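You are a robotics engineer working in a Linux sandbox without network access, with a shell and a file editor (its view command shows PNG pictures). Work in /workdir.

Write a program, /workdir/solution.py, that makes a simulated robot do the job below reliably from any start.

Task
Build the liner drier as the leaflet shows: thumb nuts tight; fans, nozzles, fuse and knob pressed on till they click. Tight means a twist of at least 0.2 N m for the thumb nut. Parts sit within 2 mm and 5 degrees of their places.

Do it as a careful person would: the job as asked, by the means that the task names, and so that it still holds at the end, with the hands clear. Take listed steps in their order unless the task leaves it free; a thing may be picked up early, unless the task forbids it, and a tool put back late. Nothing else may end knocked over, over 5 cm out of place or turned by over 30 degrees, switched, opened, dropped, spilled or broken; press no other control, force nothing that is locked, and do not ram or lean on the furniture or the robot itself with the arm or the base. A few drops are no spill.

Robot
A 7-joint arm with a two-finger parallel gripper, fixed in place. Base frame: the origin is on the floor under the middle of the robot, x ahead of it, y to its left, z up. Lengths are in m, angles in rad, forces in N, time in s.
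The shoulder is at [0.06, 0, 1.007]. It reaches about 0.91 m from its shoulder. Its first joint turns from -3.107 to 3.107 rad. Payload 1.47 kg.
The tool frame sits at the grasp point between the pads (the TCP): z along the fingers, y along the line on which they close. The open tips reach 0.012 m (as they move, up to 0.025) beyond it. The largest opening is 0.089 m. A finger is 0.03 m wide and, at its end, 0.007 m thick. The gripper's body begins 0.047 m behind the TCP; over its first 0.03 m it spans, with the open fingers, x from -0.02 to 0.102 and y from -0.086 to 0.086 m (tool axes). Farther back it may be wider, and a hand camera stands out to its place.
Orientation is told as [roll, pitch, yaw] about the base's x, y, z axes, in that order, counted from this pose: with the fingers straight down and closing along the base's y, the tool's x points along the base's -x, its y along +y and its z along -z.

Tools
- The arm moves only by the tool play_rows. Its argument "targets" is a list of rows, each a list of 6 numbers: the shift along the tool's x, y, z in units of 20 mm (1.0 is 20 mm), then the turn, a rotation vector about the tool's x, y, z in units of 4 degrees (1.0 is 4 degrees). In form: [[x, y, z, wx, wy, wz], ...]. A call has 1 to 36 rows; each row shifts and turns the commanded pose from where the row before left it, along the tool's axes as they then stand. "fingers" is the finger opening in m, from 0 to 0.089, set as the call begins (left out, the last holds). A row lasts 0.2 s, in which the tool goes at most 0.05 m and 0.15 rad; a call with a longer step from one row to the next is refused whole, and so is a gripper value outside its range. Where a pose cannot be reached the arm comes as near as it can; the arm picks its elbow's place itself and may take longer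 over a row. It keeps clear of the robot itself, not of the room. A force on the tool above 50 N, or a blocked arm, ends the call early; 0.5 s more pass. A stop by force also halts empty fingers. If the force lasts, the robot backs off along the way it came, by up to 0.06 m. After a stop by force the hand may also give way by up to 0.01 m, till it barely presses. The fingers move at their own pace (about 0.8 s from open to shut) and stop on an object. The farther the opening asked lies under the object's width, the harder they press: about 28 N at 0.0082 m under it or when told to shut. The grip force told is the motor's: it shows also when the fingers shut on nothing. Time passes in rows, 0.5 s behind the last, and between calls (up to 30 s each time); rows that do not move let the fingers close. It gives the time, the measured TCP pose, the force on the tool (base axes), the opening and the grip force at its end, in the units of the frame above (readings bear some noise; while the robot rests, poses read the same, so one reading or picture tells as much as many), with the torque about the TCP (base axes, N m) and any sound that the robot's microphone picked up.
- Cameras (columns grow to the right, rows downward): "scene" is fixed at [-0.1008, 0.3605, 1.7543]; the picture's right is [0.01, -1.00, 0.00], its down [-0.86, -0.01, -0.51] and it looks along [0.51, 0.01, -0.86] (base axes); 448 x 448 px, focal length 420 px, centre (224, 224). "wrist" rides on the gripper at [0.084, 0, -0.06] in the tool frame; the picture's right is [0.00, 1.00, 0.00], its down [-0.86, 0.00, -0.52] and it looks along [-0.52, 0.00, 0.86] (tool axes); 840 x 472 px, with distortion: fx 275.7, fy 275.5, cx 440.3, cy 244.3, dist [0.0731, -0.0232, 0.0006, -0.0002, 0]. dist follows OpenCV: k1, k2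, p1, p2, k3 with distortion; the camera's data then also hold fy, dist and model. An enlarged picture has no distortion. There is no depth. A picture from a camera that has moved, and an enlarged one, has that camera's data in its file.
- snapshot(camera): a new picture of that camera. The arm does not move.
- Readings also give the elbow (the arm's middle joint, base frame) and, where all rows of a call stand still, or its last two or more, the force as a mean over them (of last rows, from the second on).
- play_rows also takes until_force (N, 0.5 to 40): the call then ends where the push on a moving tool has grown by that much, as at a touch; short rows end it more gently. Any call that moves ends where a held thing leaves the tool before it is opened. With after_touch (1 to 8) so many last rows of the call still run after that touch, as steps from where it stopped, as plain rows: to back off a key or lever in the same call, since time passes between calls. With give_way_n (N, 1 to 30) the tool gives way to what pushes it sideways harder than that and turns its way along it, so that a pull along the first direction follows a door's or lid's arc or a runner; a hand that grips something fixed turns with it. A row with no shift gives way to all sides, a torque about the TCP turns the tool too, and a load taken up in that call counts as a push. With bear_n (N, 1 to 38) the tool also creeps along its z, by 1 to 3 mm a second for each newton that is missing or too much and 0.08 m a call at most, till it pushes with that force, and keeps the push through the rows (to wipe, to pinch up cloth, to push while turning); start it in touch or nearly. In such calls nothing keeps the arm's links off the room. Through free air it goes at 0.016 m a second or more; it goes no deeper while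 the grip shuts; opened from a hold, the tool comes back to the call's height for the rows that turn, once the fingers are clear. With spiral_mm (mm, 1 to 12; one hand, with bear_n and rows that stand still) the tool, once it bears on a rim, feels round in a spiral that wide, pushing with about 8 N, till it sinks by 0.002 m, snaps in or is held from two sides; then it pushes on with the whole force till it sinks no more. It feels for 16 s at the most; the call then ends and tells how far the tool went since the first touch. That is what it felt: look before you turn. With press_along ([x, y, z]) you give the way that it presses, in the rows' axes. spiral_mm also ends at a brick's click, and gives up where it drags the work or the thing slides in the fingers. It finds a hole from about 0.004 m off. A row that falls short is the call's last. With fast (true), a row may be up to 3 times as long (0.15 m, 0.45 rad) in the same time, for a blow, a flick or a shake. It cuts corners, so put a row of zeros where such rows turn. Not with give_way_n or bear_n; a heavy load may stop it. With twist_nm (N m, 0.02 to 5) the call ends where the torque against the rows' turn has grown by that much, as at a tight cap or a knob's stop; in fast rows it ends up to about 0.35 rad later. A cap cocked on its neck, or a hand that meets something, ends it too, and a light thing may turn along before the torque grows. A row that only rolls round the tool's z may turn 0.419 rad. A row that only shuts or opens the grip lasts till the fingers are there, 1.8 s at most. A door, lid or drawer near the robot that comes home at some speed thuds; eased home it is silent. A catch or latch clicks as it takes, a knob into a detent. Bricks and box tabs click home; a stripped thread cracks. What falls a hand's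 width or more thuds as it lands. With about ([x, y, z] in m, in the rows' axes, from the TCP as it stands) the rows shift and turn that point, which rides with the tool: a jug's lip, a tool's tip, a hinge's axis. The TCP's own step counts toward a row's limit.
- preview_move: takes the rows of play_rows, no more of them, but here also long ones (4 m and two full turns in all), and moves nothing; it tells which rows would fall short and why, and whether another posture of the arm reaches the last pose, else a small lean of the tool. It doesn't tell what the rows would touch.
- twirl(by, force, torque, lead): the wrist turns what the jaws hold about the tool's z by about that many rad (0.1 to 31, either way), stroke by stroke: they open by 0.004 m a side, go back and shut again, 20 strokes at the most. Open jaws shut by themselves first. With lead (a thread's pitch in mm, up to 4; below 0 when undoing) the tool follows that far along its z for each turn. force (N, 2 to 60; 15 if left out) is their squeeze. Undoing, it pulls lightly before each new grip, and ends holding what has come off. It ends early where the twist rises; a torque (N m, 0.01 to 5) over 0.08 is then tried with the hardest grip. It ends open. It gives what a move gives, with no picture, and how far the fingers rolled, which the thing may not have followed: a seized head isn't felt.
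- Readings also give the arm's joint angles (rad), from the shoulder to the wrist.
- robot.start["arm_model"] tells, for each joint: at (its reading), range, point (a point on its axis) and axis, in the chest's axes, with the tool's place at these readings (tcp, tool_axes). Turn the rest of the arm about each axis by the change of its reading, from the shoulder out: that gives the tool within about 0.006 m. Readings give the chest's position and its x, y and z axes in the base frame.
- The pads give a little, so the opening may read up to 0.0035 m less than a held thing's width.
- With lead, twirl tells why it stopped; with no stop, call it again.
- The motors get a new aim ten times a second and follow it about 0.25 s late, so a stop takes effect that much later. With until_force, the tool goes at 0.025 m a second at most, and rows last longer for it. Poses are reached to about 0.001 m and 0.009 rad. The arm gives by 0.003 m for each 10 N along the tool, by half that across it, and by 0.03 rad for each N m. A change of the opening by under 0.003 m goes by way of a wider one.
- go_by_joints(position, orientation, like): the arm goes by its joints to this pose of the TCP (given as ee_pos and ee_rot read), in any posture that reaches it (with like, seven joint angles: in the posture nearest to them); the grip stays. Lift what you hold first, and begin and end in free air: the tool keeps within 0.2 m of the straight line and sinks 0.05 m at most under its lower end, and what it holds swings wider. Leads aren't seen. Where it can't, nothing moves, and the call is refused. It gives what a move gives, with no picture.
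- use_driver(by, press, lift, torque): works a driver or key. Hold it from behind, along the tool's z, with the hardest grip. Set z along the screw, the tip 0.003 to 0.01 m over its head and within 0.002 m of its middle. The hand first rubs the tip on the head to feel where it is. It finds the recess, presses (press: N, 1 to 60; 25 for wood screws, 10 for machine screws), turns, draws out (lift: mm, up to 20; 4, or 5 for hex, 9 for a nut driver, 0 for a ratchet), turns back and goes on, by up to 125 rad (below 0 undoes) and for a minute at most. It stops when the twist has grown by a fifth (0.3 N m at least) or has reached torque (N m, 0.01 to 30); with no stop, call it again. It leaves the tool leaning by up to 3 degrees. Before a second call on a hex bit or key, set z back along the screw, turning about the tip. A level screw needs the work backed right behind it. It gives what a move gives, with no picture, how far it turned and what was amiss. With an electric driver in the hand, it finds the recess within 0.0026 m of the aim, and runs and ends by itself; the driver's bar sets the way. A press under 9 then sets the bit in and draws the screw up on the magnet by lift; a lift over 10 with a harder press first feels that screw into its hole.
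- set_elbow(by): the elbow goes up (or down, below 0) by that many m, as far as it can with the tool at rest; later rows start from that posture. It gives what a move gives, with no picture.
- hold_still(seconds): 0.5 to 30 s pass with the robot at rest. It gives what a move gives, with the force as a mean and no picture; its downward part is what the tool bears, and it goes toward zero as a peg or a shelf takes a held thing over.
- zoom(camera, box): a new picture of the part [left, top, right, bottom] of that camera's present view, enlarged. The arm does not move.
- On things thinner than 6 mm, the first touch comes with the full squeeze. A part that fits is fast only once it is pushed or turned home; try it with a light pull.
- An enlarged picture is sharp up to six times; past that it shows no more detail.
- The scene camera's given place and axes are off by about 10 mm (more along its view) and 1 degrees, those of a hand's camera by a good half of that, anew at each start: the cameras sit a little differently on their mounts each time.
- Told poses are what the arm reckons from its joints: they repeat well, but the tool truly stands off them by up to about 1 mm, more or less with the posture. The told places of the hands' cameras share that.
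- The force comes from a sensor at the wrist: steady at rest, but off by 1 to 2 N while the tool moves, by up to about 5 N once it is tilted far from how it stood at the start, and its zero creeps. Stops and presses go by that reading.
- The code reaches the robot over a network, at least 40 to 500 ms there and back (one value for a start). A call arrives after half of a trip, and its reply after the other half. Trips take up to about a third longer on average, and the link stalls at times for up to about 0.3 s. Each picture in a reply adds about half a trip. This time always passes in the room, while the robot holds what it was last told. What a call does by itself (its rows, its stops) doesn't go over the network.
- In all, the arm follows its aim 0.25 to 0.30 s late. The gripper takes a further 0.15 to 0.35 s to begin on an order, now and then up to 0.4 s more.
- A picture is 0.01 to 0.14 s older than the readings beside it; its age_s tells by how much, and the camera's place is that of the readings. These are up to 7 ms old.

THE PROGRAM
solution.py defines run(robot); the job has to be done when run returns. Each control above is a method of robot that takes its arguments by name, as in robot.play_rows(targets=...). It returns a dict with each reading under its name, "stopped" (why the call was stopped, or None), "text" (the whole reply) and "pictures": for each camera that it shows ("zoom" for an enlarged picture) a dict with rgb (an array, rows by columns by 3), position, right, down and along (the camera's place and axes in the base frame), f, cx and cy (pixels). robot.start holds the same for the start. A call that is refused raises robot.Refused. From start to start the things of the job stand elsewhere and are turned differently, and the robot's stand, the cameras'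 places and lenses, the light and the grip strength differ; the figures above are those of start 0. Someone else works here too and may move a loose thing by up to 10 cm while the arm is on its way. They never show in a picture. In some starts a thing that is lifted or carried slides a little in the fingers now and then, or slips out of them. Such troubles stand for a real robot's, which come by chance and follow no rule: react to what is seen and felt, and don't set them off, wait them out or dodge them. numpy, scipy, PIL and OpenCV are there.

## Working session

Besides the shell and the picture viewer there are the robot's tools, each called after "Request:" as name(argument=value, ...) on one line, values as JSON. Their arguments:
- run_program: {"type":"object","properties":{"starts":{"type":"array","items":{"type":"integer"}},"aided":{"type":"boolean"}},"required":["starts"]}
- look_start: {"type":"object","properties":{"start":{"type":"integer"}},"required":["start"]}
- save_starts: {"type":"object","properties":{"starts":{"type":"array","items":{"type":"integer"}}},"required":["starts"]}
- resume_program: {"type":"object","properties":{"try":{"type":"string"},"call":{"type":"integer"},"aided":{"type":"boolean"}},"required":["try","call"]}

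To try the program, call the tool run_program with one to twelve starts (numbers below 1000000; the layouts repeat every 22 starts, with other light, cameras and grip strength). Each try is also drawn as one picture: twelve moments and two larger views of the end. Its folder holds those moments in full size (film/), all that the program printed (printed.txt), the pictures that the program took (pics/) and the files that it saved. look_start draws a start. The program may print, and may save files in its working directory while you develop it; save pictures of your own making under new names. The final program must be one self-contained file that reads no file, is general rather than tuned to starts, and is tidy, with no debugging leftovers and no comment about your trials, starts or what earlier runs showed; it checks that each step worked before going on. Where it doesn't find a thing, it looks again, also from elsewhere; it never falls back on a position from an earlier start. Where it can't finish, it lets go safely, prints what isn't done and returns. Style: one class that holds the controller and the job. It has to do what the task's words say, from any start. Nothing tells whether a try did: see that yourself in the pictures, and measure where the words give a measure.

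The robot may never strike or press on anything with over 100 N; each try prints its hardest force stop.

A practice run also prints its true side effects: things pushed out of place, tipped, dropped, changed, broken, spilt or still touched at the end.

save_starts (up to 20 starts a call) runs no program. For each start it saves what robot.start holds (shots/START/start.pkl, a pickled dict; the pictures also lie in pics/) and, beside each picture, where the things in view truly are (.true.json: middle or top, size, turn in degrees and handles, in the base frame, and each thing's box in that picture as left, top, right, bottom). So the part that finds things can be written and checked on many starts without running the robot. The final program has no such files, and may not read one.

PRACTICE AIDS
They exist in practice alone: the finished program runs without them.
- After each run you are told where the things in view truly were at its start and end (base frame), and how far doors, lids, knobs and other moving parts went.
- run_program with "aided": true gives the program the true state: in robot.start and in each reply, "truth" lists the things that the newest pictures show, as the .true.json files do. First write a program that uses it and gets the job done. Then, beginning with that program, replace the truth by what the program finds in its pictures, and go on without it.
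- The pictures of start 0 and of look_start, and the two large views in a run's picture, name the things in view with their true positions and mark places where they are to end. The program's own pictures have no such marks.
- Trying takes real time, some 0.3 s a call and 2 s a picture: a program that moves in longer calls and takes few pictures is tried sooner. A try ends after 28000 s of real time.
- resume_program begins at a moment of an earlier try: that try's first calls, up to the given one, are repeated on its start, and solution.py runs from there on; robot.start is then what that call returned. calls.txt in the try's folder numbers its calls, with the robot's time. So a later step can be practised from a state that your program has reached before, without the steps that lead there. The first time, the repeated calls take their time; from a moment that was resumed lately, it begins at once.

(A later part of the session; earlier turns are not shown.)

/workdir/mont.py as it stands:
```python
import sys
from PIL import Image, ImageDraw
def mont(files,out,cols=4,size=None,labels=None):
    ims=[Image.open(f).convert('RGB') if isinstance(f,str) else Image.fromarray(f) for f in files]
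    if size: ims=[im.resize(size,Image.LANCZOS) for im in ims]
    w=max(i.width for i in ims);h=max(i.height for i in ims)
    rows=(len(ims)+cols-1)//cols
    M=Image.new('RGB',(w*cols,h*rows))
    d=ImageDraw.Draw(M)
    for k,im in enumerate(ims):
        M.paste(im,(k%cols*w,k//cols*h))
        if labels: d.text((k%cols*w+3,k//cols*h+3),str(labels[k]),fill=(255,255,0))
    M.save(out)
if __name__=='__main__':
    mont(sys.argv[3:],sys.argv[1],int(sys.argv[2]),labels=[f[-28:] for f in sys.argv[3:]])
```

```bash
cd /workdir && cat src/a_geo.py src/b_models.py
```

```text
"""Builds the liner drier as its leaflet shows.

Every part is known by its shape. The program finds the parts by fitting these shapes to the edges in
the hand camera's pictures, plans each grip against a height map of the bench, measures the part again
in the fingers, sets it in its place by feel and checks it there before it goes on.
"""
from functools import lru_cache
from itertools import islice, product, zip_longest
from types import SimpleNamespace as Record

import cv2
import numpy as np
from scipy import ndimage
from scipy.optimize import least_squares
from scipy.spatial.transform import Rotation

MM = 1e-3
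X, Y, Z = np.eye(3)
inv, norm, rad = np.linalg.inv, np.linalg.norm, np.radians


# ---------------------------------------------------------------- poses (4 x 4 matrices)

def unit(v):
    return v / np.maximum(norm(v, axis=-1, keepdims=True), 1e-12)


def turn(vector):
    return Rotation.from_rotvec(vector).as_matrix()


def turn_of(matrix):
    return Rotation.from_matrix(matrix[:3, :3]).as_rotvec()


def heading(angle):
    return np.stack([np.cos(angle), np.sin(angle), np.zeros_like(angle)], axis=-1)


def pose(origin=(0, 0, 0), axes=np.eye(3)):
    matrix = np.eye(4)
    matrix[:3, :3], matrix[:3, 3] = axes, origin
    return matrix


def carry(matrix, points):
    return points @ matrix[:3, :3].T + matrix[:3, 3]


def shifted(matrix, by):
    return pose(by) @ matrix


def nudged(matrix, step):
    """The pose shifted by step[:3] and turned about its own origin by step[3:6], in base axes."""
    return pose(matrix[:3, 3] + step[:3], turn(step[3:6]) @ matrix[:3, :3])


def swing(start, end):
    """The shortest turn that takes one direction to another."""
    axis = np.cross(start, end)
    if norm(axis) < 1e-9:
        axis = np.cross(start, X if abs(start[0]) < 0.9 else Y)
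    return turn(unit(axis) * angle_between(start, end))


def angle_between(a, b):
    return np.arccos(np.clip(np.sum(unit(a) * unit(b), axis=-1), -1, 1))


def wrap(angle):
    return (angle + np.pi) % (2 * np.pi) - np.pi


# ---------------------------------------------------------------- shapes (given in mm, kept in m)
# A shape is a set of solids with the edges that a camera may see on them. An edge sample is a row of
# nine numbers: its place, its direction, and the way out of the solid.

def line(start, end, out=Z, spacing=3.0):
    start, end = np.array(start, float), np.array(end, float)
    count = int(np.clip(norm(end - start) / spacing, 3, 40))
    places = start + np.outer((np.arange(count) + 0.5) / count, end - start)
    return np.hstack([places * MM, np.tile(np.r_[unit(end - start), unit(np.array(out, float))], (count, 1))])


def circle(radius, centre, out=(0, 1)):
    count = int(np.clip(3 * radius, 16, 48))
    spoke = heading(np.arange(count) * 2 * np.pi / count + radius)
    return np.hstack([(spoke * radius + centre) * MM, np.cross(Z, spoke), unit(spoke * out[0] + Z * out[1])])


def rectangle(x, y, z, out=Z):
    corners = [(x[0], y[0], z), (x[1], y[0], z), (x[1], y[1], z), (x[0], y[1], z)]
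    return np.vstack([line(corners[i - 1], corners[i], out) for i in range(4)])


def turned(profile, at=(0, 0, 0)):
    """A turned solid from its outline of (radius, height) corners: up the outside, down the inside."""
    profile = np.array(profile, float)
    along = unit(np.roll(profile, -1, axis=0) - profile)
    normals = np.c_[along[:, 1], -along[:, 0]]
    edges = [circle(r, np.add(at, Z * z), normals[i] + normals[i - 1]) for i, (r, z) in enumerate(profile) if r > 0]
    reach = profile[:, 0].max()
    return Record(profile=profile * MM, normals=normals, at=np.array(at) * MM, edges=np.vstack(edges),
                  low=np.add(at, [-reach, -reach, profile[:, 1].min()]) * MM,
                  high=np.add(at, [reach, reach, profile[:, 1].max()]) * MM)


def block(x, y, z):
    limits, edges = np.array([sorted(x), sorted(y), sorted(z)], float), []
    for axis in range(3):
        for a, b in ((0, 0), (0, 1), (1, 0), (1, 1)):
            sides = np.roll([0, a, b], axis)
            start, out = limits[[0, 1, 2], sides], np.roll([0, 2 * a - 1, 2 * b - 1], axis)
            edges.append(line(start, start + np.eye(3)[axis] * np.ptp(limits[axis]), out))
    return Record(profile=None, edges=np.vstack(edges), low=limits[:, 0] * MM, high=limits[:, 1] * MM)


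def shape(*solids, marks=(), bulk=()):
    """Marks are further edges on the solids; bulk takes up room but shows no edges and hides nothing."""
    whole = [*solids, *bulk]
    low, high = np.min([s.low for s in whole], axis=0), np.max([s.high for s in whole], axis=0)
    return Record(solids=solids, whole=whole, edges=np.vstack([s.edges for s in solids] + list(marks)), low=low, high=high,
                  middle=(low + high) / 2, radius=norm(high - low) / 2, skins={})


def outline(solid, eye):
    """Edge samples along the two lines where a turned solid's sides curve out of the eye's sight."""
    rows, eye = [np.empty((0, 9))], eye - solid.at
    for start, end, (nr, nz) in zip(solid.profile, np.roll(solid.profile, -1, axis=0), solid.normals):
        length = norm(end - start)
        cosine = (nr * start[0] - nz * (eye[2] - start[1])) / max(nr * np.hypot(*eye[:2]), 1e-9)
        if nr > 0.1 and length > 2.5 * MM and abs(cosine) < 1:
            count = int(max(3, length / (2 * MM)))
            r, z = (start + np.outer((np.arange(count) + 0.5) / count, end - start)).T
            for side in (-1, 1):
                spoke = heading(np.arctan2(eye[1], eye[0]) + side * np.arccos(cosine))
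                fixed = np.tile(np.r_[nr * Z - nz * spoke, nr * spoke + nz * Z], (count, 1))
                rows.append(np.hstack([np.outer(r, spoke) + np.outer(z, Z) + solid.at, fixed]))
    return np.vstack(rows)


def blocked(solid, points, eye):
    """Tells for each point whether the solid lies between it and the eye."""
    rays = eye - points + 1e-12
    near, far = (solid.low - points) / rays, (solid.high - points) / rays
    hit = np.maximum(np.minimum(near, far).max(axis=1), 0) < np.minimum(np.maximum(near, far).min(axis=1), 1)
    if solid.profile is None or not hit.any():
        return hit
    (px, py, pz), (dx, dy, dz) = (points[hit] - solid.at).T[:, :, None], rays[hit].T[:, :, None]
    (r0, z0), (r1, z1) = solid.profile.T, np.roll(solid.profile, -1, axis=0).T
    flat = np.abs(z1 - z0) < 1e-6
    t = (z0 - pz) / dz
    radius = np.hypot(px + t * dx, py + t * dy)
    crossed = flat & (t > 0) & (t < 1) & ((radius - r0) * (radius - r1) < 0)
    slope = (r1 - r0) / np.where(flat, 1, z1 - z0)
    r, dr = r0 + slope * (pz - z0), slope * dz
    a, b, c = dx * dx + dy * dy - dr * dr, px * dx + py * dy - r * dr, px * px + py * py - r * r
    square = b * b - a * c
    for side in (-1, 1):
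        t = (side * np.sqrt(np.maximum(square, 0)) - b) / np.where(a == 0, 1e-15, a)
        crossed |= ~flat & (square > 0) & (t > 0) & (t < 1) & ((pz + t * dz - z0) * (pz + t * dz - z1) < 0)
    hit[hit] = crossed.any(axis=1)
    return hit


def hidden(points, eye, bodies):
    """Tells for each point whether one of the (shape, pose) bodies hides it from the eye."""
    result = np.zeros(len(points), bool)
    for form, place in bodies:
        back = inv(place)
        local_points, local_eye = carry(back, points), carry(back, eye)
        for solid in form.solids:
            result |= blocked(solid, local_points, local_eye)
    return result


# ---------------------------------------------------------------- the kit, the bench and the hand

BENCH_TOP, BOARD_THICKNESS, BASE_HEIGHT = 0.74, 0.008, 0.045
WELLS, STUDS, FUSE_HOLE, KNOB_SHAFT, SLOT = (-100, 100), (-26, 26), (-35, -58), (35, -58), (0, 60)


def pin(radius, height, at):
    return turned([(0, 0.12), (radius, 0.12), (radius, height - 1.1), (radius - 1, height), (0, height)], (*at, 0))


SLAB = shape(block((-144.8, 144.8), (-79.8, 79.8), (-17.7, 0)))
BASE = shape(*SLAB.solids,
             *[turned([(23, 0.12), (23, 6.7), (19, 7.8), (19, 0.12)], (x, 0, 0)) for x in WELLS],
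             *[pin(3, 26.2, (x, 0)) for x in STUDS], pin(3, 12.1, KNOB_SHAFT),
             marks=[circle(14.4, (x, 0, 0)) for x in WELLS]
             + [circle(5.4, (*FUSE_HOLE, 0)), rectangle((-35.65, 35.65), (53.35, 66.65), 0)])
HOLLOWS = shape(*[pin(14.4, 2, (x, 0)) for x in WELLS], pin(5.4, 2, FUSE_HOLE), block((-35.65, 35.65), (53.35, 66.65), (0, 2)))

BOARD = shape(block((-124.5, 124.5), (-134.5, 134.5), (0.12, 8)))
BOARD_SPACING = 0.61


def kind(name, count, form, crown, colour=None, patches=(), two_sided=False):
    """One kind of part, upright on z = 0 as it is built in. Its crown is the outline that shows best from above;
    its patches are samples of the faces that have its colour."""
    patches = np.vstack([np.empty((0, 9)), *patches])
    return Record(name=name, count=count, form=form, crown=crown, colour=colour, patches=patches, two_sided=two_sided,
                  round=form.solids[0].profile is not None, mark=patches[:, :3].mean(axis=0) if len(patches) else form.middle)


def rings(height, *radii, out=(0, 1)):
    return np.vstack([circle(radius, Z * height, out) for radius in radii])


def belts(*corners):
    return np.vstack([circle(radius, Z * height, (1, 0)) for radius, height in corners])


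def window(x, z):
    corners = np.array([(-x, 6, z), (x, 6, z), (x, 6, 42 - z), (-x, 6, 42 - z)])
    return np.vstack([line(corners[i - 1] * [1, y, 1], corners[i] * [1, y, 1], Y * y) for i in range(4) for y in (-1, 1)])


HUE_ANGLES = {"red": 1, "orange": -43, "yellow": -83, "teal": 174, "blue": 121}
MOTOR = kind("motor", 2, shape(turned([(0, 0), (14, 0), (14, 24), (14, 34), (14, 37), (13, 38), (2, 38), (2, 49.2),
                                       (1.2, 50), (0, 50)])), rings(38, 13.5), "blue", [belts((14, 28), (14, 30))])
FAN = kind("fan", 2, shape(turned([(21, 0), (21, 11), (19, 11), (19, 0)]),
                           turned([(0, 0), (8, 0), (8, 12.4), (6, 16), (0, 16)])), rings(11, 21, 19, 8))
DUCT = kind("duct", 2, shape(turned([(33, 0), (33, 3.2), (27, 3.2), (27, 66), (24.2, 66), (24.2, 0)])), rings(66, 27, 24.2), "black")
BAR = kind("clamp bar", 1, shape(block((-71.4, 71.4), (-10.85, 10.85), (0, 8.65)), marks=[circle(3.5, (x, 0, 8.65)) for x in STUDS]),
           rectangle((-71.4, 71.4), (-10.85, 10.85), 8.65), two_sided=True)
NUT = kind("thumb nut", 2, shape(turned([(13.1, 0), (13.25, 11), (12.3, 12), (4.1, 12), (3.3, 11.2), (3.3, 0)]), marks=[rings(12, 4.05)]),
           rings(12, 12.9, 3.8), "yellow", [rings(12, 8), rings(0, 8, out=(0, -1))], two_sided=True)
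KNOB = kind("knob", 1, shape(turned([(0, 0), (13, 0), (13, 12), (12.75, 12), (12.75, 15.3), (11.25, 17), (0, 17)])),
            rings(16, 12.5), "yellow", [rings(17, 1, 2, 3)])
FUSE = kind("fuse", 1, shape(turned([(0, 0), (5, 0), (5, 16), (9, 16), (9, 28.8), (7.8, 30), (0, 30)])),
            rings(29, 8.7), "red", [rings(30, 5), belts((9, 19), (9, 25))])
FILTER = kind("filter", 1, shape(block((-35, 35), (-6, 6), (0, 42)), marks=[window(30, 6)]),
              rectangle((-35, 35), (-21, 21), 12), "blue", [window(32.5, 3)], two_sided=True)
BARREL = kind("heater barrel", 2, shape(turned([(23, 0), (23, 9), (27, 9), (27, 26), (27, 36), (23.5, 36), (23.5, 26), (19, 26), (19, 0)])),
              rings(36, 27, 23.5), "orange", [rings(36, 25.2), belts((27, 14), (27, 21), (27, 31))])
NOZZLE = kind("nozzle", 2, shape(turned([(23, 0), (23, 9), (27, 9), (27, 24), (17, 58.8), (13.4, 58.8), (20, 24), (20, 0)]),
                                 bulk=[turned([(0, 58), (15, 58), (11, 65), (4, 69), (0, 69)])]),
              rings(58.8, 17, 13.4), "teal", [belts((27, 16)), rings(33, 24.5, out=(3, 1)), rings(47, 20.5, out=(3, 1))])
RING = kind("spare ring", 1, shape(turned([(10.6, 0), (10.6, 10), (6.4, 10), (6.4, 0)])), rings(10, 10.6, 6.4), "black", [rings(10, 8.5)], two_sided=True)
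KINDS = DUCT, BARREL, NOZZLE, FILTER, BAR, FAN, NUT, KNOB, FUSE, RING, MOTOR
NOZZLE_SAG = rad(16)
FILTER_FLAT = pose([0, 0.021, 0.006], turn(X * np.pi / 2))

# The bench's frame has x along the front edge and y toward the back. What stands along the back is kept clear of.
TABLE_CORNER = np.array([-0.46, -0.2])
TABLE = shape(block((298, 397), (165, 264), (0.12, 7)),
              marks=[line((x, -200, 0), (x + 290, -200, 0), spacing=8) for x in (-460, -170, 120, 410)]
              + [line((-460, -200, 0), (-460, 180, 0), spacing=6)])
LEAFLET = shape(block((-456, -35), (0, 4), (0, 345))), pose([0, 0.195, 0.005], turn(-X * rad(28)))
POLISHER = shape(block((-65, 65), (-61, 61), (0.12, 47)), block((33, 57), (-66, -61), (8, 26)),
                 turned([(0, 47), (34, 47), (34, 50.4), (25.5, 60), (25.5, 101), (16, 101), (16, 126), (0, 126)])), pose([0.2, 0.24, 0])
BACK_ROW = shape(block((-25, 105), (265, 365), (0, 32)), turned([(0, 0), (27, 0), (27, 28), (0, 28)], (347, 215, 0)),
                 block((486, 1100), (85, 222), (0, 5)), *[block((x - 8, x + 8), (215, 280), (0, 13)) for x in (490, 558, 625)],
                 block((400, 1100), (295, 380), (0, 160)), block((-460, 1100), (380, 480), (0, 600)))


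def tip_reach(width):
    """How far the finger tips stand beyond the TCP at this opening."""
    return np.sqrt(0.055 ** 2 - (width / 2 - 0.009) ** 2) - 0.030


def finger_blocks(width):
    half, tip = width / 2 / MM, tip_reach(width) / MM
    steps = ((0, 7, 17.5, 0, 15.5), (0, 13.5, 40, 17.5, 15.5), (0, 22, 50, 40, 16), (4, 34, 70, 50, 16))
    return [block((-x, x), (side * (half + inner), side * (half + outer)), (tip - back, tip - front))
            for inner, outer, back, front, x in steps for side in (-1, 1)]


def hand_blocks(width):
    knuckles = max(width / 2 / MM + 42, 62)
    return [block((-21, 21), (-52, 52), (-80, -47)), block((-16, 16), (-knuckles, knuckles), (-95, -47)),
            block((-38, 38), (-55, 55), (-135, -80)), block((-52, -20), (-18, 18), (-110, -62)),
            block((66, 108), (-16, 16), (-85, -47)), block((30, 70), (-8, 8), (-115, -72)),
            block((-45, 45), (-45, 45), (-290, -135))]
```

```bash
cd /workdir && cat src/c_fit.py src/d_arm.py src/e_map.py
```

```text
# ---------------------------------------------------------------- pictures and shape fitting

def make_view(picture, screens=()):
    """A picture without distortion, its camera's pose, and the bodies (the fingers) that stand before it."""
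    axes = Rotation.from_matrix(np.column_stack([picture["right"], picture["down"], picture["along"]])).as_matrix()
    camera = pose(picture["position"], axes)
    return Record(rgb=np.asarray(picture["rgb"], np.uint8), told=camera, camera=camera, f=picture["f"],
                  centre=np.array([picture["cx"], picture["cy"]]) - 0.5, screens=list(screens), layers={})


def project(view, points):
    """The pixels and depths of points."""
    local = (points - view.camera[:3, 3]) @ view.camera[:3, :3]
    depth = np.maximum(local[..., 2], 1e-3)
    return local[..., :2] / depth[..., None] * view.f + view.centre, depth


def inside(view, pixels, margin=3):
    return np.all((pixels > margin) & (pixels < np.array(view.rgb.shape[1::-1]) - 1 - margin), axis=-1)


def rays_of(view, pixels):
    flat = (np.asarray(pixels, float) - view.centre) / view.f
    return unit(np.concatenate([flat, np.ones_like(flat[..., :1])], axis=-1) @ view.camera[:3, :3].T)


def on_plane(view, pixels, height):
    rays, eye = rays_of(view, pixels), view.camera[:3, 3]
    return eye + rays * (height - eye[2]) / np.minimum(rays[..., 2:], -1e-3)


def sample(image, pixels):
    """The image's values at pixels (rows by columns by 2)."""
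    return cv2.remap(image, pixels.astype(np.float32), None, cv2.INTER_LINEAR, borderMode=cv2.BORDER_CONSTANT)


def gradients(view, stride):
    """The picture's structure tensor (xx, xy, yy) for a search in steps of so many pixels."""
    if stride not in view.layers:
        image = cv2.GaussianBlur(np.log(view.rgb.astype(np.float32) + 25), (0, 0), 0.8 * stride)
        gx, gy = (cv2.Sobel(image, cv2.CV_32F, i, 1 - i, scale=stride / 8) for i in (1, 0))
        view.layers[stride] = np.dstack([(gx * gx).sum(2), (gx * gy).sum(2), (gy * gy).sum(2)])
    return view.layers[stride]


def edge_strength(tensor, nx, ny):
    """How much of an edge with this normal there is: the contrast across it less that along it."""
    xx, xy, yy = tensor[..., 0], tensor[..., 1], tensor[..., 2]
    across = np.maximum(xx * nx * nx + 2 * xy * nx * ny + yy * ny * ny, 0)
    return np.sqrt(across) - 1.5 * np.sqrt(np.maximum(xx + yy - across, 0))


def visible_edges(form, place, view, screens=()):
    """The shape's edge samples (in its own frame) that the view should show."""
    eye = view.camera[:3, 3]
    local_eye = carry(inv(place), eye)
    edges = np.vstack([form.edges] + [outline(s, local_eye) for s in form.solids if s.profile is not None])
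    edges = edges[inside(view, project(view, carry(place, edges[:, :3]))[0])]
    lifted = carry(place, edges[:, :3] + 0.15 * MM * edges[:, 6:])
    return edges[~hidden(lifted, eye, [(form, place), *view.screens, *screens])]


def edges_in_view(view, place, edges):
    """The edge samples' places, pixels, normals in the picture and m per pixel."""
    points = carry(place, edges[:, :3])
    pixels, depth = project(view, points)
    ahead = unit(project(view, points + 0.1 * MM * edges[:, 3:6] @ place[:3, :3].T)[0] - pixels)
    return points, pixels, ahead[:, ::-1] * [-1, 1], depth / view.f


def match_edges(view, place, edges, spread):
    """Looks across each edge sample, about spread (m) far, for the picture's edge. Gives the samples' places,
    how far off their edges are (m), the direction of that, and how much each match counts (0 to 1)."""
    points, pixels, normals, scale = edges_in_view(view, place, edges)
    width = np.maximum(spread / scale, 0.7)
    stride = int(2 ** np.clip(np.floor(np.log2(np.median(width) / 3)), 0, 3))
    reach = int(min(np.ceil(2.5 * np.median(width) / stride) + 2, 30))
    steps = np.arange(-reach, reach + 1) * stride
    tensor = sample(gradients(view, stride), pixels[:, None] + steps[:, None] * normals[:, None])
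    strength = np.maximum(edge_strength(tensor, normals[:, :1], normals[:, 1:]), 0)
    before, here, after = strength[:, :-2], strength[:, 1:-1], strength[:, 2:]
    offsets = steps[1:-1] + stride * 0.5 * (after - before) / np.maximum(2 * here - before - after, 1e-9)
    peak = (here > before) & (here >= after)
    offsets = np.where(peak, offsets, 0)
    worth = peak * here ** 2 / (here ** 2 + 0.025 ** 2) * np.exp(-0.5 * (offsets / width[:, None]) ** 2)
    best = np.arange(len(points)), worth.argmax(axis=1)
    slant = np.sum(normals * (pixels - view.centre), axis=1) / view.f
    across = np.c_[normals, -slant] @ view.camera[:3, :3].T
    return points, offsets[best] * scale, across, worth[best]


def fit(form, place, views, spreads=(2, 1, 0.5, 0.25), hold=(0.02,) * 3 + (1,) * 3, screens=(), anchor=None):
    """Moves the shape till its edges lie on those in the views. The spreads (mm) narrow the search stage by
    stage; hold tells how far (m and rad, base axes) the pose is expected to lie from anchor, or from its start.
    Gives the pose, the share of the edges that were found, and their count."""
    anchor, stiffness = place if anchor is None else anchor, 1 / np.square(hold)
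    found = shown = 0
    for spread in spreads:
        seen = [(view, visible_edges(form, place, view, screens)) for view in views]
        seen = [(view, edges) for view, edges in seen if len(edges) > 5]
        for _ in range(4):
            drift = np.r_[place[:3, 3] - anchor[:3, 3], turn_of(place @ inv(anchor))]
            matrix, vector, found, shown = np.diag(stiffness), -stiffness * drift, 0, 0
            for view, edges in seen:
                points, offsets, across, worth = match_edges(view, place, edges, spread * MM)
                rows = np.c_[across, np.cross(points - place[:3, 3], across)]
                weighted = rows.T * worth / (2 * spread * MM) ** 2
                matrix, vector = matrix + weighted @ rows, vector + weighted @ offsets
                found, shown = found + worth.sum(), shown + len(worth)
            place = nudged(place, np.linalg.solve(matrix, vector))
    return Record(pose=place, share=found / max(shown, 60), found=found)


# ---------------------------------------------------------------- the arm

SHOULDER = np.array([0.06, 0, 1.007])
UPPER_ARM, FOREARM, FOREARM_BEND, WRIST_OFFSET, HAND_LENGTH = 0.2977, 0.3511, 0.2225, 0.076, 0.247
DOWN = np.diag([-1.0, 1, -1])
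OUTWARD = np.diag([1.0, -1, -1])
ROLL_LIMIT = 2.65


def bearing(points):
    return np.arctan2(points[..., 1], points[..., 0] - SHOULDER[0])


def arm_terms(tool):
    """A tool pose as seen along the arm: bearing, radius, height, lean (two numbers) and roll. With no roll
    the camera faces away from the robot; joint 7 ends shortly before it faces the robot."""
    origin = tool[:3, 3]
    local = turn(-Z * bearing(origin)) @ tool[:3, :3]
    lean = swing(-Z, local[:, 2])
    side, joint = lean.T @ local[:, 0], posture(tool[None]).roll[0]
    return np.r_[bearing(origin), np.hypot(*(origin - SHOULDER)[:2]), origin[2], turn_of(lean)[:2],
                 joint + wrap(np.arctan2(side[1], side[0]) - joint)]


def tool_from(terms):
    angle, radius, height, lean_x, lean_y, roll = terms
    return pose(heading(angle) * radius + [SHOULDER[0], 0, height],
                turn(Z * angle) @ turn([lean_x, lean_y, 0]) @ turn(Z * roll) @ OUTWARD)


def posture(tools):
    """How the arm would stand, elbow up, for a stack of tool poses: its elbow and wrist, the length it has to
    spare, and the angles of joints 5, 6 and 7."""
    origin, fingers, camera_side = tools[:, :3, 3], tools[:, :3, 2], tools[:, :3, 0]
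    neck = origin - HAND_LENGTH * fingers
    forearm = unit(neck - SHOULDER) + 0.3 * Z
    for _ in range(6):
        offset = unit(forearm - fingers * np.sum(forearm * fingers, axis=1, keepdims=True))
        wrist = neck - WRIST_OFFSET * offset
        span, way = norm(wrist - SHOULDER, axis=1, keepdims=True), unit(wrist - SHOULDER)
        level = unit(np.cross(way, Z))
        along = np.clip((UPPER_ARM ** 2 - FOREARM ** 2 + span ** 2) / (2 * span), -UPPER_ARM, UPPER_ARM)
        elbow = SHOULDER + way * along + np.cross(level, way) * np.sqrt(UPPER_ARM ** 2 - along ** 2)
        link = unit(wrist - elbow)
        forearm = link * np.cos(FOREARM_BEND) - np.cross(level, link) * np.sin(FOREARM_BEND)
    hinge = np.cross(offset, fingers)
    return Record(elbow=elbow, wrist=wrist, span=span[:, 0], spare=UPPER_ARM + FOREARM - span[:, 0],
                  twist=angle_between(hinge, -level), bend=angle_between(forearm, fingers),
                  roll=np.arctan2(np.sum(hinge * camera_side, axis=1), np.sum(offset * camera_side, axis=1)))


def elbow_up_joints(tool):
    """Roughly the joint angles of the posture that posture() describes."""
    arm = posture(tool[None])
    elbow, wrist = arm.elbow[0] - SHOULDER, arm.wrist[0] - SHOULDER
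    around = np.arctan2(wrist[1], wrist[0])
    return [around, np.arctan2(elbow @ heading(around), elbow[2]) - 0.177, 0.0,
            angle_between(elbow, wrist - elbow) + 0.4, 0.0, arm.bend[0], -arm_terms(tool)[5]]


def within_reach(tool):
    """The pose, drawn in toward the robot as far as the arm needs."""
    for _ in range(60):
        if posture(tool[None]).spare[0] > 0.004:
            break
        tool = shifted(tool, -0.004 * heading(bearing(tool[:3, 3])))
    return tool


# ---------------------------------------------------------------- the height map of the bench

CELL, MAP_CORNER, MAP_SIZE = 0.002, np.array([-0.8, -0.5]), (900, 480)


def ticks(start, end, spacing):
    return np.linspace(start, end, int(np.ceil(norm(np.subtract(end, start)) / spacing)) + 1)


def skin(solids, spacing):
    """Points spread over the outside of solids. Turned ones are taken as closed at both ends."""
    clouds = []
    for solid in solids:
        if solid.profile is None:
            for axis in range(3):
                spans = [(a, b) if i == axis else ticks(a, b, spacing) for i, (a, b) in enumerate(zip(solid.low, solid.high))]
                clouds.append(np.stack(np.meshgrid(*spans), axis=-1).reshape(-1, 3))
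        else:
            corners = np.vstack([[0, solid.low[2]], solid.profile[:solid.profile[:, 1].argmax() + 1], [0, solid.high[2]]])
            for radius, height in np.vstack([ticks(a, b, spacing) for a, b in zip(corners, corners[1:])]):
                clouds.append(heading(ticks(0, 2 * np.pi, spacing / max(radius, 1e-6))) * radius + Z * height + solid.at)
    return np.vstack(clouds)


def skin_of(form, spacing):
    if spacing not in form.skins:
        form.skins[spacing] = skin(form.whole, spacing)
    return form.skins[spacing]


def cells_of(bench, points):
    flat = (points[..., :2] - bench[:2, 3]) @ bench[:2, :2]
    index = np.clip(np.rint((flat - MAP_CORNER) / CELL).astype(int), 0, np.subtract(MAP_SIZE, 1))
    return index[..., 0], index[..., 1]


def raised(heights, bench, bodies):
    """The height map with these (shape, pose) bodies added."""
    heights = heights.copy()
    for form, place in bodies:
        points = carry(place, skin_of(form, 0.7 * CELL))
        np.maximum.at(heights, cells_of(bench, points), points[:, 2].astype(np.float32))
    return heights


def widened(heights, margin):
    size = 2 * int(round(margin / CELL)) + 1
    return cv2.dilate(heights, cv2.getStructuringElement(cv2.MORPH_ELLIPSE, (size, size)))


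def headroom(heights, bench, tools, points):
    """For each of a stack of poses, how far the lowest of the points that it carries stays over the map."""
    local = inv(bench) @ tools
    local[:, :2, 3] -= MAP_CORNER - CELL / 2
    local[:, :2] /= CELL
    local[:, 2, 3] += bench[2, 3]
    x, y, z = (local[:, :3].astype(np.float32) @ np.c_[points, np.ones(len(points))].T.astype(np.float32)).transpose(1, 0, 2)
    under = heights[np.clip(x.astype(int), 0, MAP_SIZE[0] - 1), np.clip(y.astype(int), 0, MAP_SIZE[1] - 1)]
    return (z - under).min(axis=1)


def survey_site(views, guess):
    """The bench's frame with two height maps: the floor that parts lie on, and all that is fixed."""
    flat = (0.02, 0.02, 1e-5, 1e-4, 1e-4, 1)
    starts = level_guesses(views, guess, (-0.1, 0.1), (-0.1, 0.1), TABLE.edges[TABLE.edges[:, 2] < 0.2 * MM][::2],
                           rad(np.arange(-8, 8.1, 0.5)), 3, 0.004)
    bench = max((fit(TABLE, start, views, (8, 4, 2, 1), flat) for start in starts + [guess]), key=lambda r: r.share).pose
    bench = pose([*bench[:2, 3], guess[2, 3]], turn(Z * np.arctan2(bench[1, 0], bench[0, 0])))
    x, y = np.meshgrid(*[corner + np.arange(size) * CELL for corner, size in zip(MAP_CORNER, MAP_SIZE)], indexing="ij")
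    floor = np.where((x > TABLE_CORNER[0]) & (y > TABLE_CORNER[1]), bench[2, 3], bench[2, 3] - 0.1).astype(np.float32)
    low = [(TABLE, bench)]
    for side in (-0.5 * BOARD_SPACING, 0.5 * BOARD_SPACING):
        starts = level_guesses(views, bench, (side - 0.12, side + 0.12), (-0.12, 0.12), rectangle((-124.5, 124.5), (-134.5, 134.5), 8)[::2],
                               rad(np.arange(-10, 10.1, 1)), 1, 0.004)
        low += [(BOARD, fit(BOARD, start, views, (4, 2, 1), flat).pose) for start in starts]
    tall = [(form, fit(form, bench @ place, views, (12, 8, 4, 2, 1), flat).pose) for form, place in (LEAFLET, POLISHER)]
    floor = raised(floor, bench, low)
    fixed = raised(floor, bench, tall)
    for solid in BACK_ROW.solids:
        within = (x >= solid.low[0]) & (x <= solid.high[0]) & (y >= solid.low[1]) & (y <= solid.high[1])
        fixed[within] = np.maximum(fixed[within], bench[2, 3] + solid.high[2])
    return Record(bench=bench, bare_floor=floor, bare_fixed=fixed, tall=tall)


def stand_base(site, base, seated=()):
    """Adds the base to the site's maps. A loose part rests no lower than the floor and no higher than the brim."""
    floor = raised(site.bare_floor, site.bench, [(SLAB, base)])
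    hollow = raised(np.zeros_like(floor), site.bench, [(HOLLOWS, base)]) > 0
    site.floor = -widened(-floor - hollow * np.float32(SLAB.low[2]), 0.004)
    site.brim = widened(raised(floor, site.bench, [(BASE, base), *seated]), 0.004)
    site.base, site.fixed = base, raised(site.bare_fixed, site.bench, [(BASE, base)])
```

```bash
cd /workdir && cat src/f_find.py; cat t31.py; cat dev.py
```

```text
# ---------------------------------------------------------------- finding things

def hues(rgb):
    """Red and blue against green, as logarithms."""
    light = np.log(rgb.astype(np.float32) + 6)
    return np.stack([light[..., 0] - light[..., 1], light[..., 2] - light[..., 1]], axis=-1)


def cast_of(rgb):
    """The hue that grey things have in this picture."""
    return np.median(hues(cv2.blur(rgb, (3, 3))).reshape(-1, 2), axis=0)


def grid_on(frame, x_range, y_range, cell):
    x, y = np.meshgrid(np.arange(*x_range, cell), np.arange(*y_range, cell))
    return carry(frame, np.dstack([x, y, np.zeros_like(x)]))


def find_bench(view):
    """The frame midway between the two parts boards (x toward the beige one, y toward the back), or None."""
    tint = hues(cv2.blur(view.rgb, (3, 3))) - cast_of(view.rgb)
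    boards = np.dstack([norm(tint - hue, axis=-1) < 0.06 for hue in ((-0.2, -0.11), (0.05, -0.14))]).astype(np.float32)
    cell, best = 0.01, (0.4, None)
    gap = int(round(BOARD_SPACING / cell))
    for yaw in rad(np.arange(0, 360, 2)):
        frame = pose([0.4, 0.2, BENCH_TOP + BOARD_THICKNESS], turn(Z * yaw))
        grid = grid_on(frame, (-1, 1), (-0.7, 0.7), cell)
        cover = cv2.blur(sample(boards, project(view, grid)[0]), (25, 27))
        score = cover[:, :-gap, 0] + cover[:, gap:, 1]
        row, column = np.unravel_index(score.argmax(), score.shape)
        if score[row, column] > best[0]:
            middle = (grid[row, column] + grid[row, column + gap]) / 2
            best = score[row, column], pose(middle - Z * BOARD_THICKNESS, frame[:3, :3])
    return best[1]


def level_edges(views, frame, x_range, y_range, cell):
    """The views' edges as they would lie in the frame's plane: one layer for each of twelve directions."""
    grid = grid_on(frame, x_range, y_range, cell / 2)
    angles = np.arange(12) * np.pi / 12
    total, count = np.zeros((12, *grid[::2, ::2].shape[:2]), np.float32), np.zeros(grid[::2, ::2].shape[:2], np.float32)
    for view in views:
        pixels = project(view, grid)[0]
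        shown = inside(view, pixels, 8)
        if shown[::2, ::2].any():
            x, y, wide, high = cv2.boundingRect(shown[::2, ::2].astype(np.uint8))
            fine, coarse = np.s_[2 * y:2 * (y + high), 2 * x:2 * (x + wide)], np.s_[y:y + high, x:x + wide]
            tensor = gradients(Record(rgb=sample(view.rgb, pixels[fine]), layers={}), 1)
            for layer, angle in zip(total, angles):
                strength = np.maximum(edge_strength(tensor, np.float32(np.cos(angle)), np.float32(np.sin(angle))), 0)
                worth = strength ** 2 / (strength ** 2 + 0.03 ** 2) * shown[fine]
                layer[coarse] += cv2.dilate(worth, np.ones((3, 3)))[::2, ::2]
            count += shown[::2, ::2]
    return total / np.maximum(count, 1)


def level_guesses(views, frame, x_range, y_range, edges, yaws, most, cell=0.002):
    """The likeliest poses on the frame's plane of a shape with these edges, which all lie at one height."""
    pad = int(norm(edges[:, :2], axis=1).max() / cell) + 2
    border = np.array([-pad, pad]) * cell
    layers = level_edges(views, shifted(frame, Z * edges[:, 2].mean()), x_range + border, y_range + border, cell)
    high, wide = np.subtract(layers.shape[1:], 2 * pad)
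    scores = np.zeros((len(yaws), high, wide), np.float32)
    for score, yaw in zip(scores, yaws):
        cells = np.rint(edges[:, :3] @ turn(Z * yaw).T / cell).astype(int) + pad
        ways = np.rint((np.arctan2(edges[:, 4], edges[:, 3]) + yaw) / np.pi * 12 + 6).astype(int) % 12
        for (x, y, _), way in zip(cells, ways):
            score += layers[way, y:y + high, x:x + wide]
    best = scores.max(axis=0) / len(edges)
    rows, columns = np.nonzero((best == cv2.dilate(best, np.ones((13, 13)))) & (best > 0.2))
    order = np.argsort(-best[rows, columns])[:most]
    return [frame @ pose([x_range[0] + x * cell, y_range[0] + y * cell, 0], turn(Z * yaws[scores[:, y, x].argmax()]))
            for y, x in zip(rows[order], columns[order])]


def showing(views, place, most):
    """The views that show this place, those with it nearest to their middle first."""
    offsets = [np.abs(project(view, place[:3, 3])[0] / view.rgb.shape[1::-1] - 0.5).max() for view in views]
    return [views[i] for i in np.argsort(offsets)[:most] if offsets[i] < 0.5]


def find_base(views, bench, built=lambda base: ()):
    """The best fit of the base, or None. built gives the bodies that stand on a base at some pose."""
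    top = rectangle((-145, 145), (-80, 80), 0)[::2]
    guesses = level_guesses(views, shifted(bench, Z * BASE_HEIGHT), (-0.35, 0.35), (-0.2, 0.2), top, rad(np.arange(0, 180, 2)), 3, 0.004)
    fits = [fit(BASE, place, [view], (6, 3, 1.5, 0.8, 0.5), screens=built(place)) for guess in guesses
            for place in (guess, guess @ pose(axes=turn(Z * np.pi))) for view in showing(views, place, 1)]
    return max((result for result in fits if result.share > 0.35), key=lambda result: result.share, default=None)


def camera_error(views, base):
    """How the hand camera truly sits against where it is told to be, and the base's pose: the two that make
    all the views of the base agree. Also gives the number of views that do."""
    def misfit(x):
        place = nudged(base, x[6:])
        gaps = [(p[:3, 3] - place[:3, 3], turn_of(p @ inv(place)))
                for p in (told @ nudged(error, x[:6]) @ local for told, local in seen)]
        level = (place[2, 3] - BENCH_TOP - BASE_HEIGHT) / 0.001
        return np.r_[(np.array(gaps).reshape(-1, 2, 3) / [[0.0004], [0.002]]).ravel(), x[:6] / 0.02, level]

    error = np.eye(4)
    for spreads in ((8, 4, 2, 1, 0.5), (4, 2, 1, 0.5), (1, 0.5, 0.25)):
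        fits = [fit(BASE, base, [view], spreads) for view in views]
        seen = [(view.told, inv(view.camera) @ result.pose) for view, result in zip(views, fits) if result.share > 0.52]
        step = least_squares(misfit, np.zeros(12), loss="soft_l1", x_scale=1e-3).x
        error, base = nudged(error, step[:6]), nudged(base, step[6:])
        for view in views:
            view.camera = view.told @ error
    return Record(error=error, base=base, views=len(seen))


def paint(view, colour):
    """Tells for each pixel whether it has this colour."""
    if colour not in view.layers:
        rgb = cv2.blur(view.rgb, (3, 3))
        if colour == "black":
            view.layers[colour] = rgb.max(axis=2) < 0.48 * np.percentile(rgb.max(axis=2), 80)
        else:
            tint = hues(rgb) - view.cast
            length = norm(tint, axis=-1)
            view.layers[colour] = (length > 0.33) & (tint @ heading(rad(HUE_ANGLES[colour]))[:2] > 0.94 * length)
    return view.layers[colour]


def colour_match(kind, place, views, screens=()):
    """How well (0 to 1) the views have the part's colour where it should show."""
    points, normals, hits = carry(place, kind.patches[:, :3]), kind.patches[:, 6:] @ place[:3, :3].T, [[True] * 3]
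    for view in views if len(points) else ():
        eye, pixels = view.camera[:3, 3], project(view, points)[0]
        shown = inside(view, pixels) & (np.sum(normals * unit(eye - points), axis=1) > 0.4)
        shown &= ~hidden(points + 0.5 * MM * normals, eye, [(kind.form, place), *view.screens, *screens])
        hits.append(paint(view, kind.colour)[tuple(np.rint(pixels[shown]).astype(int).T[::-1])])
    return min(np.concatenate(hits).mean() / 0.65, 1)


def tilts(angles, spacing):
    """Turns that lean the z axis by these angles (degrees), all the way round."""
    return [turn(heading(way) * angle) for angle in rad(angles)
            for way in np.linspace(0, 2 * np.pi, max(int(round(2 * np.pi * np.sin(angle) / rad(spacing))), 1), endpoint=False)]


def rested(site, form, place):
    """The pose, raised or lowered till the shape rests on the floor under it."""
    return shifted(place, -Z * headroom(site.floor, site.bench, place[None], skin_of(form, 0.004))[0])


def squared(kind, place):
    """The nearest pose in which the part stands square on one of its faces, or lies on its side."""
    up = place[2, :3]
    if kind.round and abs(up[2]) < 0.7:
        sag = NOZZLE_SAG if kind is NOZZLE else 0
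        up = unit(up * [1, 1, 0]) * np.cos(sag) - Z * np.sin(sag)
    else:
        up = np.sign(up) * (np.abs(up) == np.abs(up).max())
    axes = swing(place[:3, :3] @ up, Z) @ place[:3, :3] if up @ place[2, :3] < 1 - 1e-12 else place[:3, :3]
    return pose(carry(place, kind.form.middle) - axes @ kind.form.middle, axes)


def best_fit(site, kind, guesses, views, screens=(), coarse=4):
    """The best that comes of fitting the part from each of the guessed poses. One that rests square is preferred."""
    def worth(result):
        over, under = (headroom(heights, site.bench, result.pose[None], skin_of(kind.form, 0.004))[0] for heights in (site.brim, site.floor))
        return result.share * np.clip(1.15 - max(over, -under) / 0.015, 0, 1) * (0.85 if result.pose[2, 2] < -0.5 else 1)

    finest = max(np.min([project(view, guesses[0][:3, 3])[1] / view.f for view in views]) / MM * 0.7, 0.2 * len(views))
    spreads, results = np.geomspace(coarse, finest, 5), [Record(pose=place) for place in guesses]
    for stage, keep in ((spreads[:2], 6), (spreads[1:4], 2), (spreads[3:], 1)):
        results = [fit(kind.form, r.pose, views, stage, (0.01,) * 3 + (0.5,) * 3, screens) for r in results]
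        results = sorted(results, key=worth, reverse=True)[:keep]
    free = results[0]
    square = fit(kind.form, rested(site, kind.form, squared(kind, free.pose)), views, spreads[1:], (0.01, 0.01, 1e-4, 1e-3, 1e-3, 0.5), screens)
    best = square if square.share > 0.88 * worth(free) else free
    return Record(kind=kind, pose=best.pose, share=worth(best) * colour_match(kind, best.pose, views, screens))


def colour_spots(kind, views, height):
    """Where the views show patches of the part's colour and size, taken to lie at this height."""
    spots = []
    for view in views if kind.colour else ():
        mask = cv2.morphologyEx(paint(view, kind.colour).astype(np.uint8), cv2.MORPH_CLOSE, np.ones((5, 5)))
        _, _, stats, centres = cv2.connectedComponentsWithStats(mask)
        for (x, y, wide, high, area), centre in zip(stats[1:], centres[1:]):
            spot = on_plane(view, centre, height)
            radius = kind.form.radius * view.f / project(view, spot)[1]
            whole = inside(view, np.array([[x, y], [x + wide, y + high]]), 1).all()
            if whole and area > 0.03 * radius ** 2 and max(wide, high) < 2.4 * radius:
                spots.append(spot)
    return spots


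def tumbled(site, kind, pivot, spot, view):
    """Guesses at a part in all the attitudes that it can rest in, each with its pivot on the sight line to the spot."""
    attitudes = tilts([0, 18, 36], 20) + tilts([90 + np.degrees(NOZZLE_SAG) * (kind is NOZZLE)], 20) + tilts([180] * (not kind.two_sided and kind is not MOTOR and kind is not NOZZLE), 20)
    if not kind.round:
        flat = FILTER_FLAT[:3, :3] if kind is FILTER else np.eye(3)
        attitudes = [turn(Z * yaw) @ axes for yaw in rad(np.arange(0, 180, 12)) for axes in (flat, np.eye(3))[:1 + (kind is FILTER)]]
    guesses = []
    for axes in attitudes:
        height = carry(rested(site, kind.form, pose(spot - axes @ pivot, axes)), pivot)[2]
        guesses.append(pose(on_plane(view, project(view, spot)[0], height) - axes @ pivot, axes))
    return guesses


def find_parts(site, views, wanted, known, level, x_range, y_range):
    """Finds so many parts of each wanted kind, or fewer, in this area of a level frame and apart from the known bodies."""
    fixtures = np.where(site.bare_fixed > site.bare_floor + 0.002, 2, 0).astype(np.float32)
    found, taken = [], raised(fixtures, site.bench, known + [(BASE, site.base)])

    def vacant(point, underside=level[2, 3]):
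        on_bench = np.all(carry(inv(site.bench), point)[:2] > TABLE_CORNER - 0.004)
        cell = cells_of(site.bench, point)
        return on_bench and underside > taken[cell] - 0.003 and point[2] > site.floor[cell] - 0.005

    def lacking(kind):
        return wanted.get(kind.name, 0) - sum(part.kind is kind for part in found)

    def accept(parts, enough):
        for part in sorted(parts, key=lambda part: -part.share):
            underside = carry(part.pose, skin_of(part.kind.form, 0.008))[:, 2].min()
            if part.share > enough and lacking(part.kind) and vacant(carry(part.pose, part.kind.form.middle), underside):
                found.append(part)
                taken[:] = raised(taken, site.bench, [(part.kind.form, part.pose)])

    doubtful, screens = {}, known + [(SLAB, site.base)]
    for kind in filter(lacking, KINDS):
        yaws = [0] if kind.round else rad(np.arange(0, 180, 2))
        places = level_guesses(views, level, x_range, y_range, kind.crown, yaws, 60)
        doubtful[kind.name] = parts = []
        for place in [place @ FILTER_FLAT if kind is FILTER else place for place in places]:
            near = showing(views, place @ pose(kind.form.middle), 3)
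            if near and lacking(kind) and len(parts) < kind.count + 4 and vacant(carry(place, kind.form.middle)):
                parts.append(best_fit(site, kind, [place], near, screens))
                accept(parts[-1:], 0.5)
    for kind in filter(lacking, KINDS):
        parts, tried = sorted(doubtful[kind.name], key=lambda part: -part.share), []
        spots = [(kind.form.middle, carry(part.pose, kind.form.middle)) for part in parts if 0.3 < part.share < 0.5]
        spots += [(kind.mark, spot) for spot in colour_spots(kind, views, level[2, 3] + kind.mark[2])]
        for pivot, spot in spots if kind is not RING else ():
            near = showing(views, pose(spot), 3)
            if near and vacant(spot) and all(norm((spot - other)[:2]) > 0.015 for other in tried):
                tried.append(spot)
                parts.append(best_fit(site, kind, tumbled(site, kind, pivot, spot, near[0]), near, screens))
        accept(parts, 0.33)
    return found


from dev import *
import gzip
V,st=runviews('017_start8'); views=[V[n] for n in (159,161,163)]; bench,base=st['site'][0],st['site'][3]
print(carry(inv(bench),base[:3,3]))
built=lambda b:[(j.kind.form,b@j.seat) for j in STEPS[:4]]
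print([round(fit(BASE,base,[v],(2,1,.5),screens=built(base)).share,2) for v in views],[round(fit(BASE,base,[v],(6,3,1.5,.8,.5),screens=built(base)).share,2) for v in views])
top = rectangle((-145, 145), (-80, 80), 0)[::2]
g=level_guesses(views, shifted(bench, Z * BASE_HEIGHT), (-0.35, 0.35), (-0.2, 0.2), top, rad(np.arange(0, 180, 2)), 3, 0.004)
for p in g: print((inv(base)@p)[:3,3],np.degrees(turn_of(inv(base)@p)),[round(fit(BASE,q,showing(views,q,1),(6,3,1.5,.8,.5),screens=built(q)).share,2) for q in (p,p@pose(axes=turn(Z*np.pi)))])
v=views[1]; Image.fromarray(draw(v,[(BASE,base)],0.5,screens=built(base),up=1.5)).save('v/a.png')
import glob,json,sys,os,pickle,time
from PIL import Image
_src=sorted(glob.glob('/workdir/src/*.py'))
for _f in _src: exec(compile(open(_f).read(),_f,'exec'),globals())
from mont import mont
np.set_printoptions(precision=4,suppress=True,linewidth=170)
def load_pic(f):
    d=json.load(open(f.replace('.png','.json'))); d['rgb']=np.array(Image.open(f).convert('RGB')); return d
def load(f): return make_view(load_pic(f))
def draw(view,bodies,spread=0.25,img=None,up=1,screens=()):
    im=view.rgb.copy() if img is None else img
    if up!=1: im=cv2.resize(im,None,fx=up,fy=up,interpolation=cv2.INTER_CUBIC)
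    for form,place in bodies:
        e=visible_edges(form,place,view,screens)
        if len(e)<1: continue
        pts,off,ac,w=match_edges(view,place,e,spread*MM)
        px=(project(view,pts)[0]+.5)*up-.5
        for p,k in zip(px,w): cv2.circle(im,(int(p[0]*16),int(p[1]*16)),16,(0,255,0) if k>.4 else (255,0,255),-1,cv2.LINE_AA,4)
    return im
def crop(view,im,P,half,size=400,up=1):
    px,d=project(view,np.array(P)); h=half*view.f/d*up; px=px*up
    M=np.array([[size/2/h,0,size/2-px[0]*size/2/h],[0,size/2/h,size/2-px[1]*size/2/h]])
    return cv2.warpAffine(im,M,(size,size),flags=cv2.INTER_CUBIC)
def fit_dims(make,dims,free,groups,spreads=(1,.5,.3,.2,.15),hold=(0.02,)*3+(1,)*3):
    """groups: list of [pose, views]; alternates with a joint solve on dims (mm)."""
    dims=dict(dims)
    for sp in spreads:
      for it in range(3):
        form=make(**dims); n=len(free); N=n+6*len(groups); H=np.zeros((N,N)); g=np.zeros(N)
        H[:n,:n]=np.eye(n)/1.0**2
        forms=[make(**{**dims,k:dims[k]+1e-4}) for k in free]
        for gi,G in enumerate(groups):
            s=slice(n+6*gi,n+6*gi+6); H[s,s]+=np.diag(1/np.square(hold))
            for v in G[1]:
                eye=carry(inv(G[0]),v.camera[:3,3])
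                al=lambda f:np.vstack([f.edges]+[outline(x,eye) for x in f.solids if x.profile is not None])
                E=al(form); ok=inside(v,project(v,carry(G[0],E[:,:3]))[0])&~hidden(carry(G[0],E[:,:3]+.15*MM*E[:,6:]),v.camera[:3,3],[(form,G[0])]+v.screens)
                if ok.sum()<5: continue
                pts,off,ac,w=match_edges(v,G[0],E[ok],sp*MM)
                J=np.zeros((len(pts),N)); J[:,s]=np.c_[ac,np.cross(pts-G[0][:3,3],ac)]
                for k,f in enumerate(forms):
                    E2=al(f)
                    if len(E2)==len(E): J[:,k]=np.sum(((E2[ok,:3]-E[ok,:3])/1e-4)@G[0][:3,:3].T*ac,1)
                W=J.T*w/(2*sp*MM)**2; H+=W@J; g+=W@off
        d=np.linalg.solve(H,g)
        for k,name in enumerate(free): dims[name]+=d[k]
        for gi,G in enumerate(groups): G[0]=nudged(G[0],d[n+6*gi:n+6*gi+6])
    sd=np.sqrt(np.diag(np.linalg.inv(H))[:n])
    print({k:(round(float(dims[k]),2),round(float(s),2)) for k,s in zip(free,sd)})
    return dims
import types
class _U(pickle.Unpickler):
    def find_class(s,m,n):
        return super().find_class(m,n)
def datasets():
    D={}
    for f in sorted(glob.glob('/workdir/runs/0*_start*/data.pkl')):
        D[int(f.split('_start')[1].split('/')[0])]=f
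    return dict(sorted(D.items()))
def get(n): return pickle.load(open(datasets()[n],'rb'))
def getc(n):
    d=get(n); E,B=pickle.load(open('/workdir/v/cal.pkl','rb'))[n]
    for v in d['views']+d['cal']+[d['fing']]: v.camera=v.told@E
    d['B']=B; d['E']=E
    return d
def tile(ims,cols,w=840,h=472,out='/workdir/v/a.png'):
    ims=[cv2.resize(i,(w,h),interpolation=cv2.INTER_AREA) if i.shape[:2]!=(h,w) else i for i in ims]
    while len(ims)%cols: ims.append(np.zeros_like(ims[0]))
    Image.fromarray(np.vstack([np.hstack(ims[i:i+cols]) for i in range(0,len(ims),cols)])).save(out)
def wire(view,bodies,img=None,up=1,col=(255,0,255)):
    im=view.rgb.copy() if img is None else img
    if up!=1 and img is None: im=cv2.resize(im,None,fx=up,fy=up,interpolation=cv2.INTER_CUBIC)
    for form,place in bodies:
        e=visible_edges(form,place,view)
        for p in (project(view,carry(place,e[:,:3]))[0]+.5)*up-.5: cv2.circle(im,(int(p[0]*16),int(p[1]*16)),14,col,-1,cv2.LINE_AA,4)
    return im
if os.path.exists('/workdir/v/a.png') and 'runs' not in os.getcwd(): os.remove('/workdir/v/a.png')
TN={'fan motor':MOTOR,'fan':FAN,'air duct':DUCT,'clamp bar':BAR,'thumb nut':NUT,'timer knob':KNOB,'fuse carrier':FUSE,'air filter':FILTER,'heater barrel':BARREL,'nozzle':NOZZLE}
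def truths(T): return [(TN[t['name']],t) for t in T if t['name'] in TN]
import gzip
def runviews(r):
    R=sorted(glob.glob('/workdir/runs/%s*'%r))[-1]; st=pickle.load(gzip.open(sorted(glob.glob(R+'/state*'))[-1]))
    calls=[int(l.split()[0]) for l in open(R+'/calls.txt') if 'zoom' in l]; fs=sorted(glob.glob(R+'/pics/*zoom*.png'))
    calls=calls[len(calls)-len(fs):]
    class V:
        def __getitem__(s,n):
            v=load(fs[calls.index(n)]); v.camera=v.told@st['correction']; v.cast=st['cast']; v.tool=v.told@inv(st['mount']); return v
    return V(),st
```

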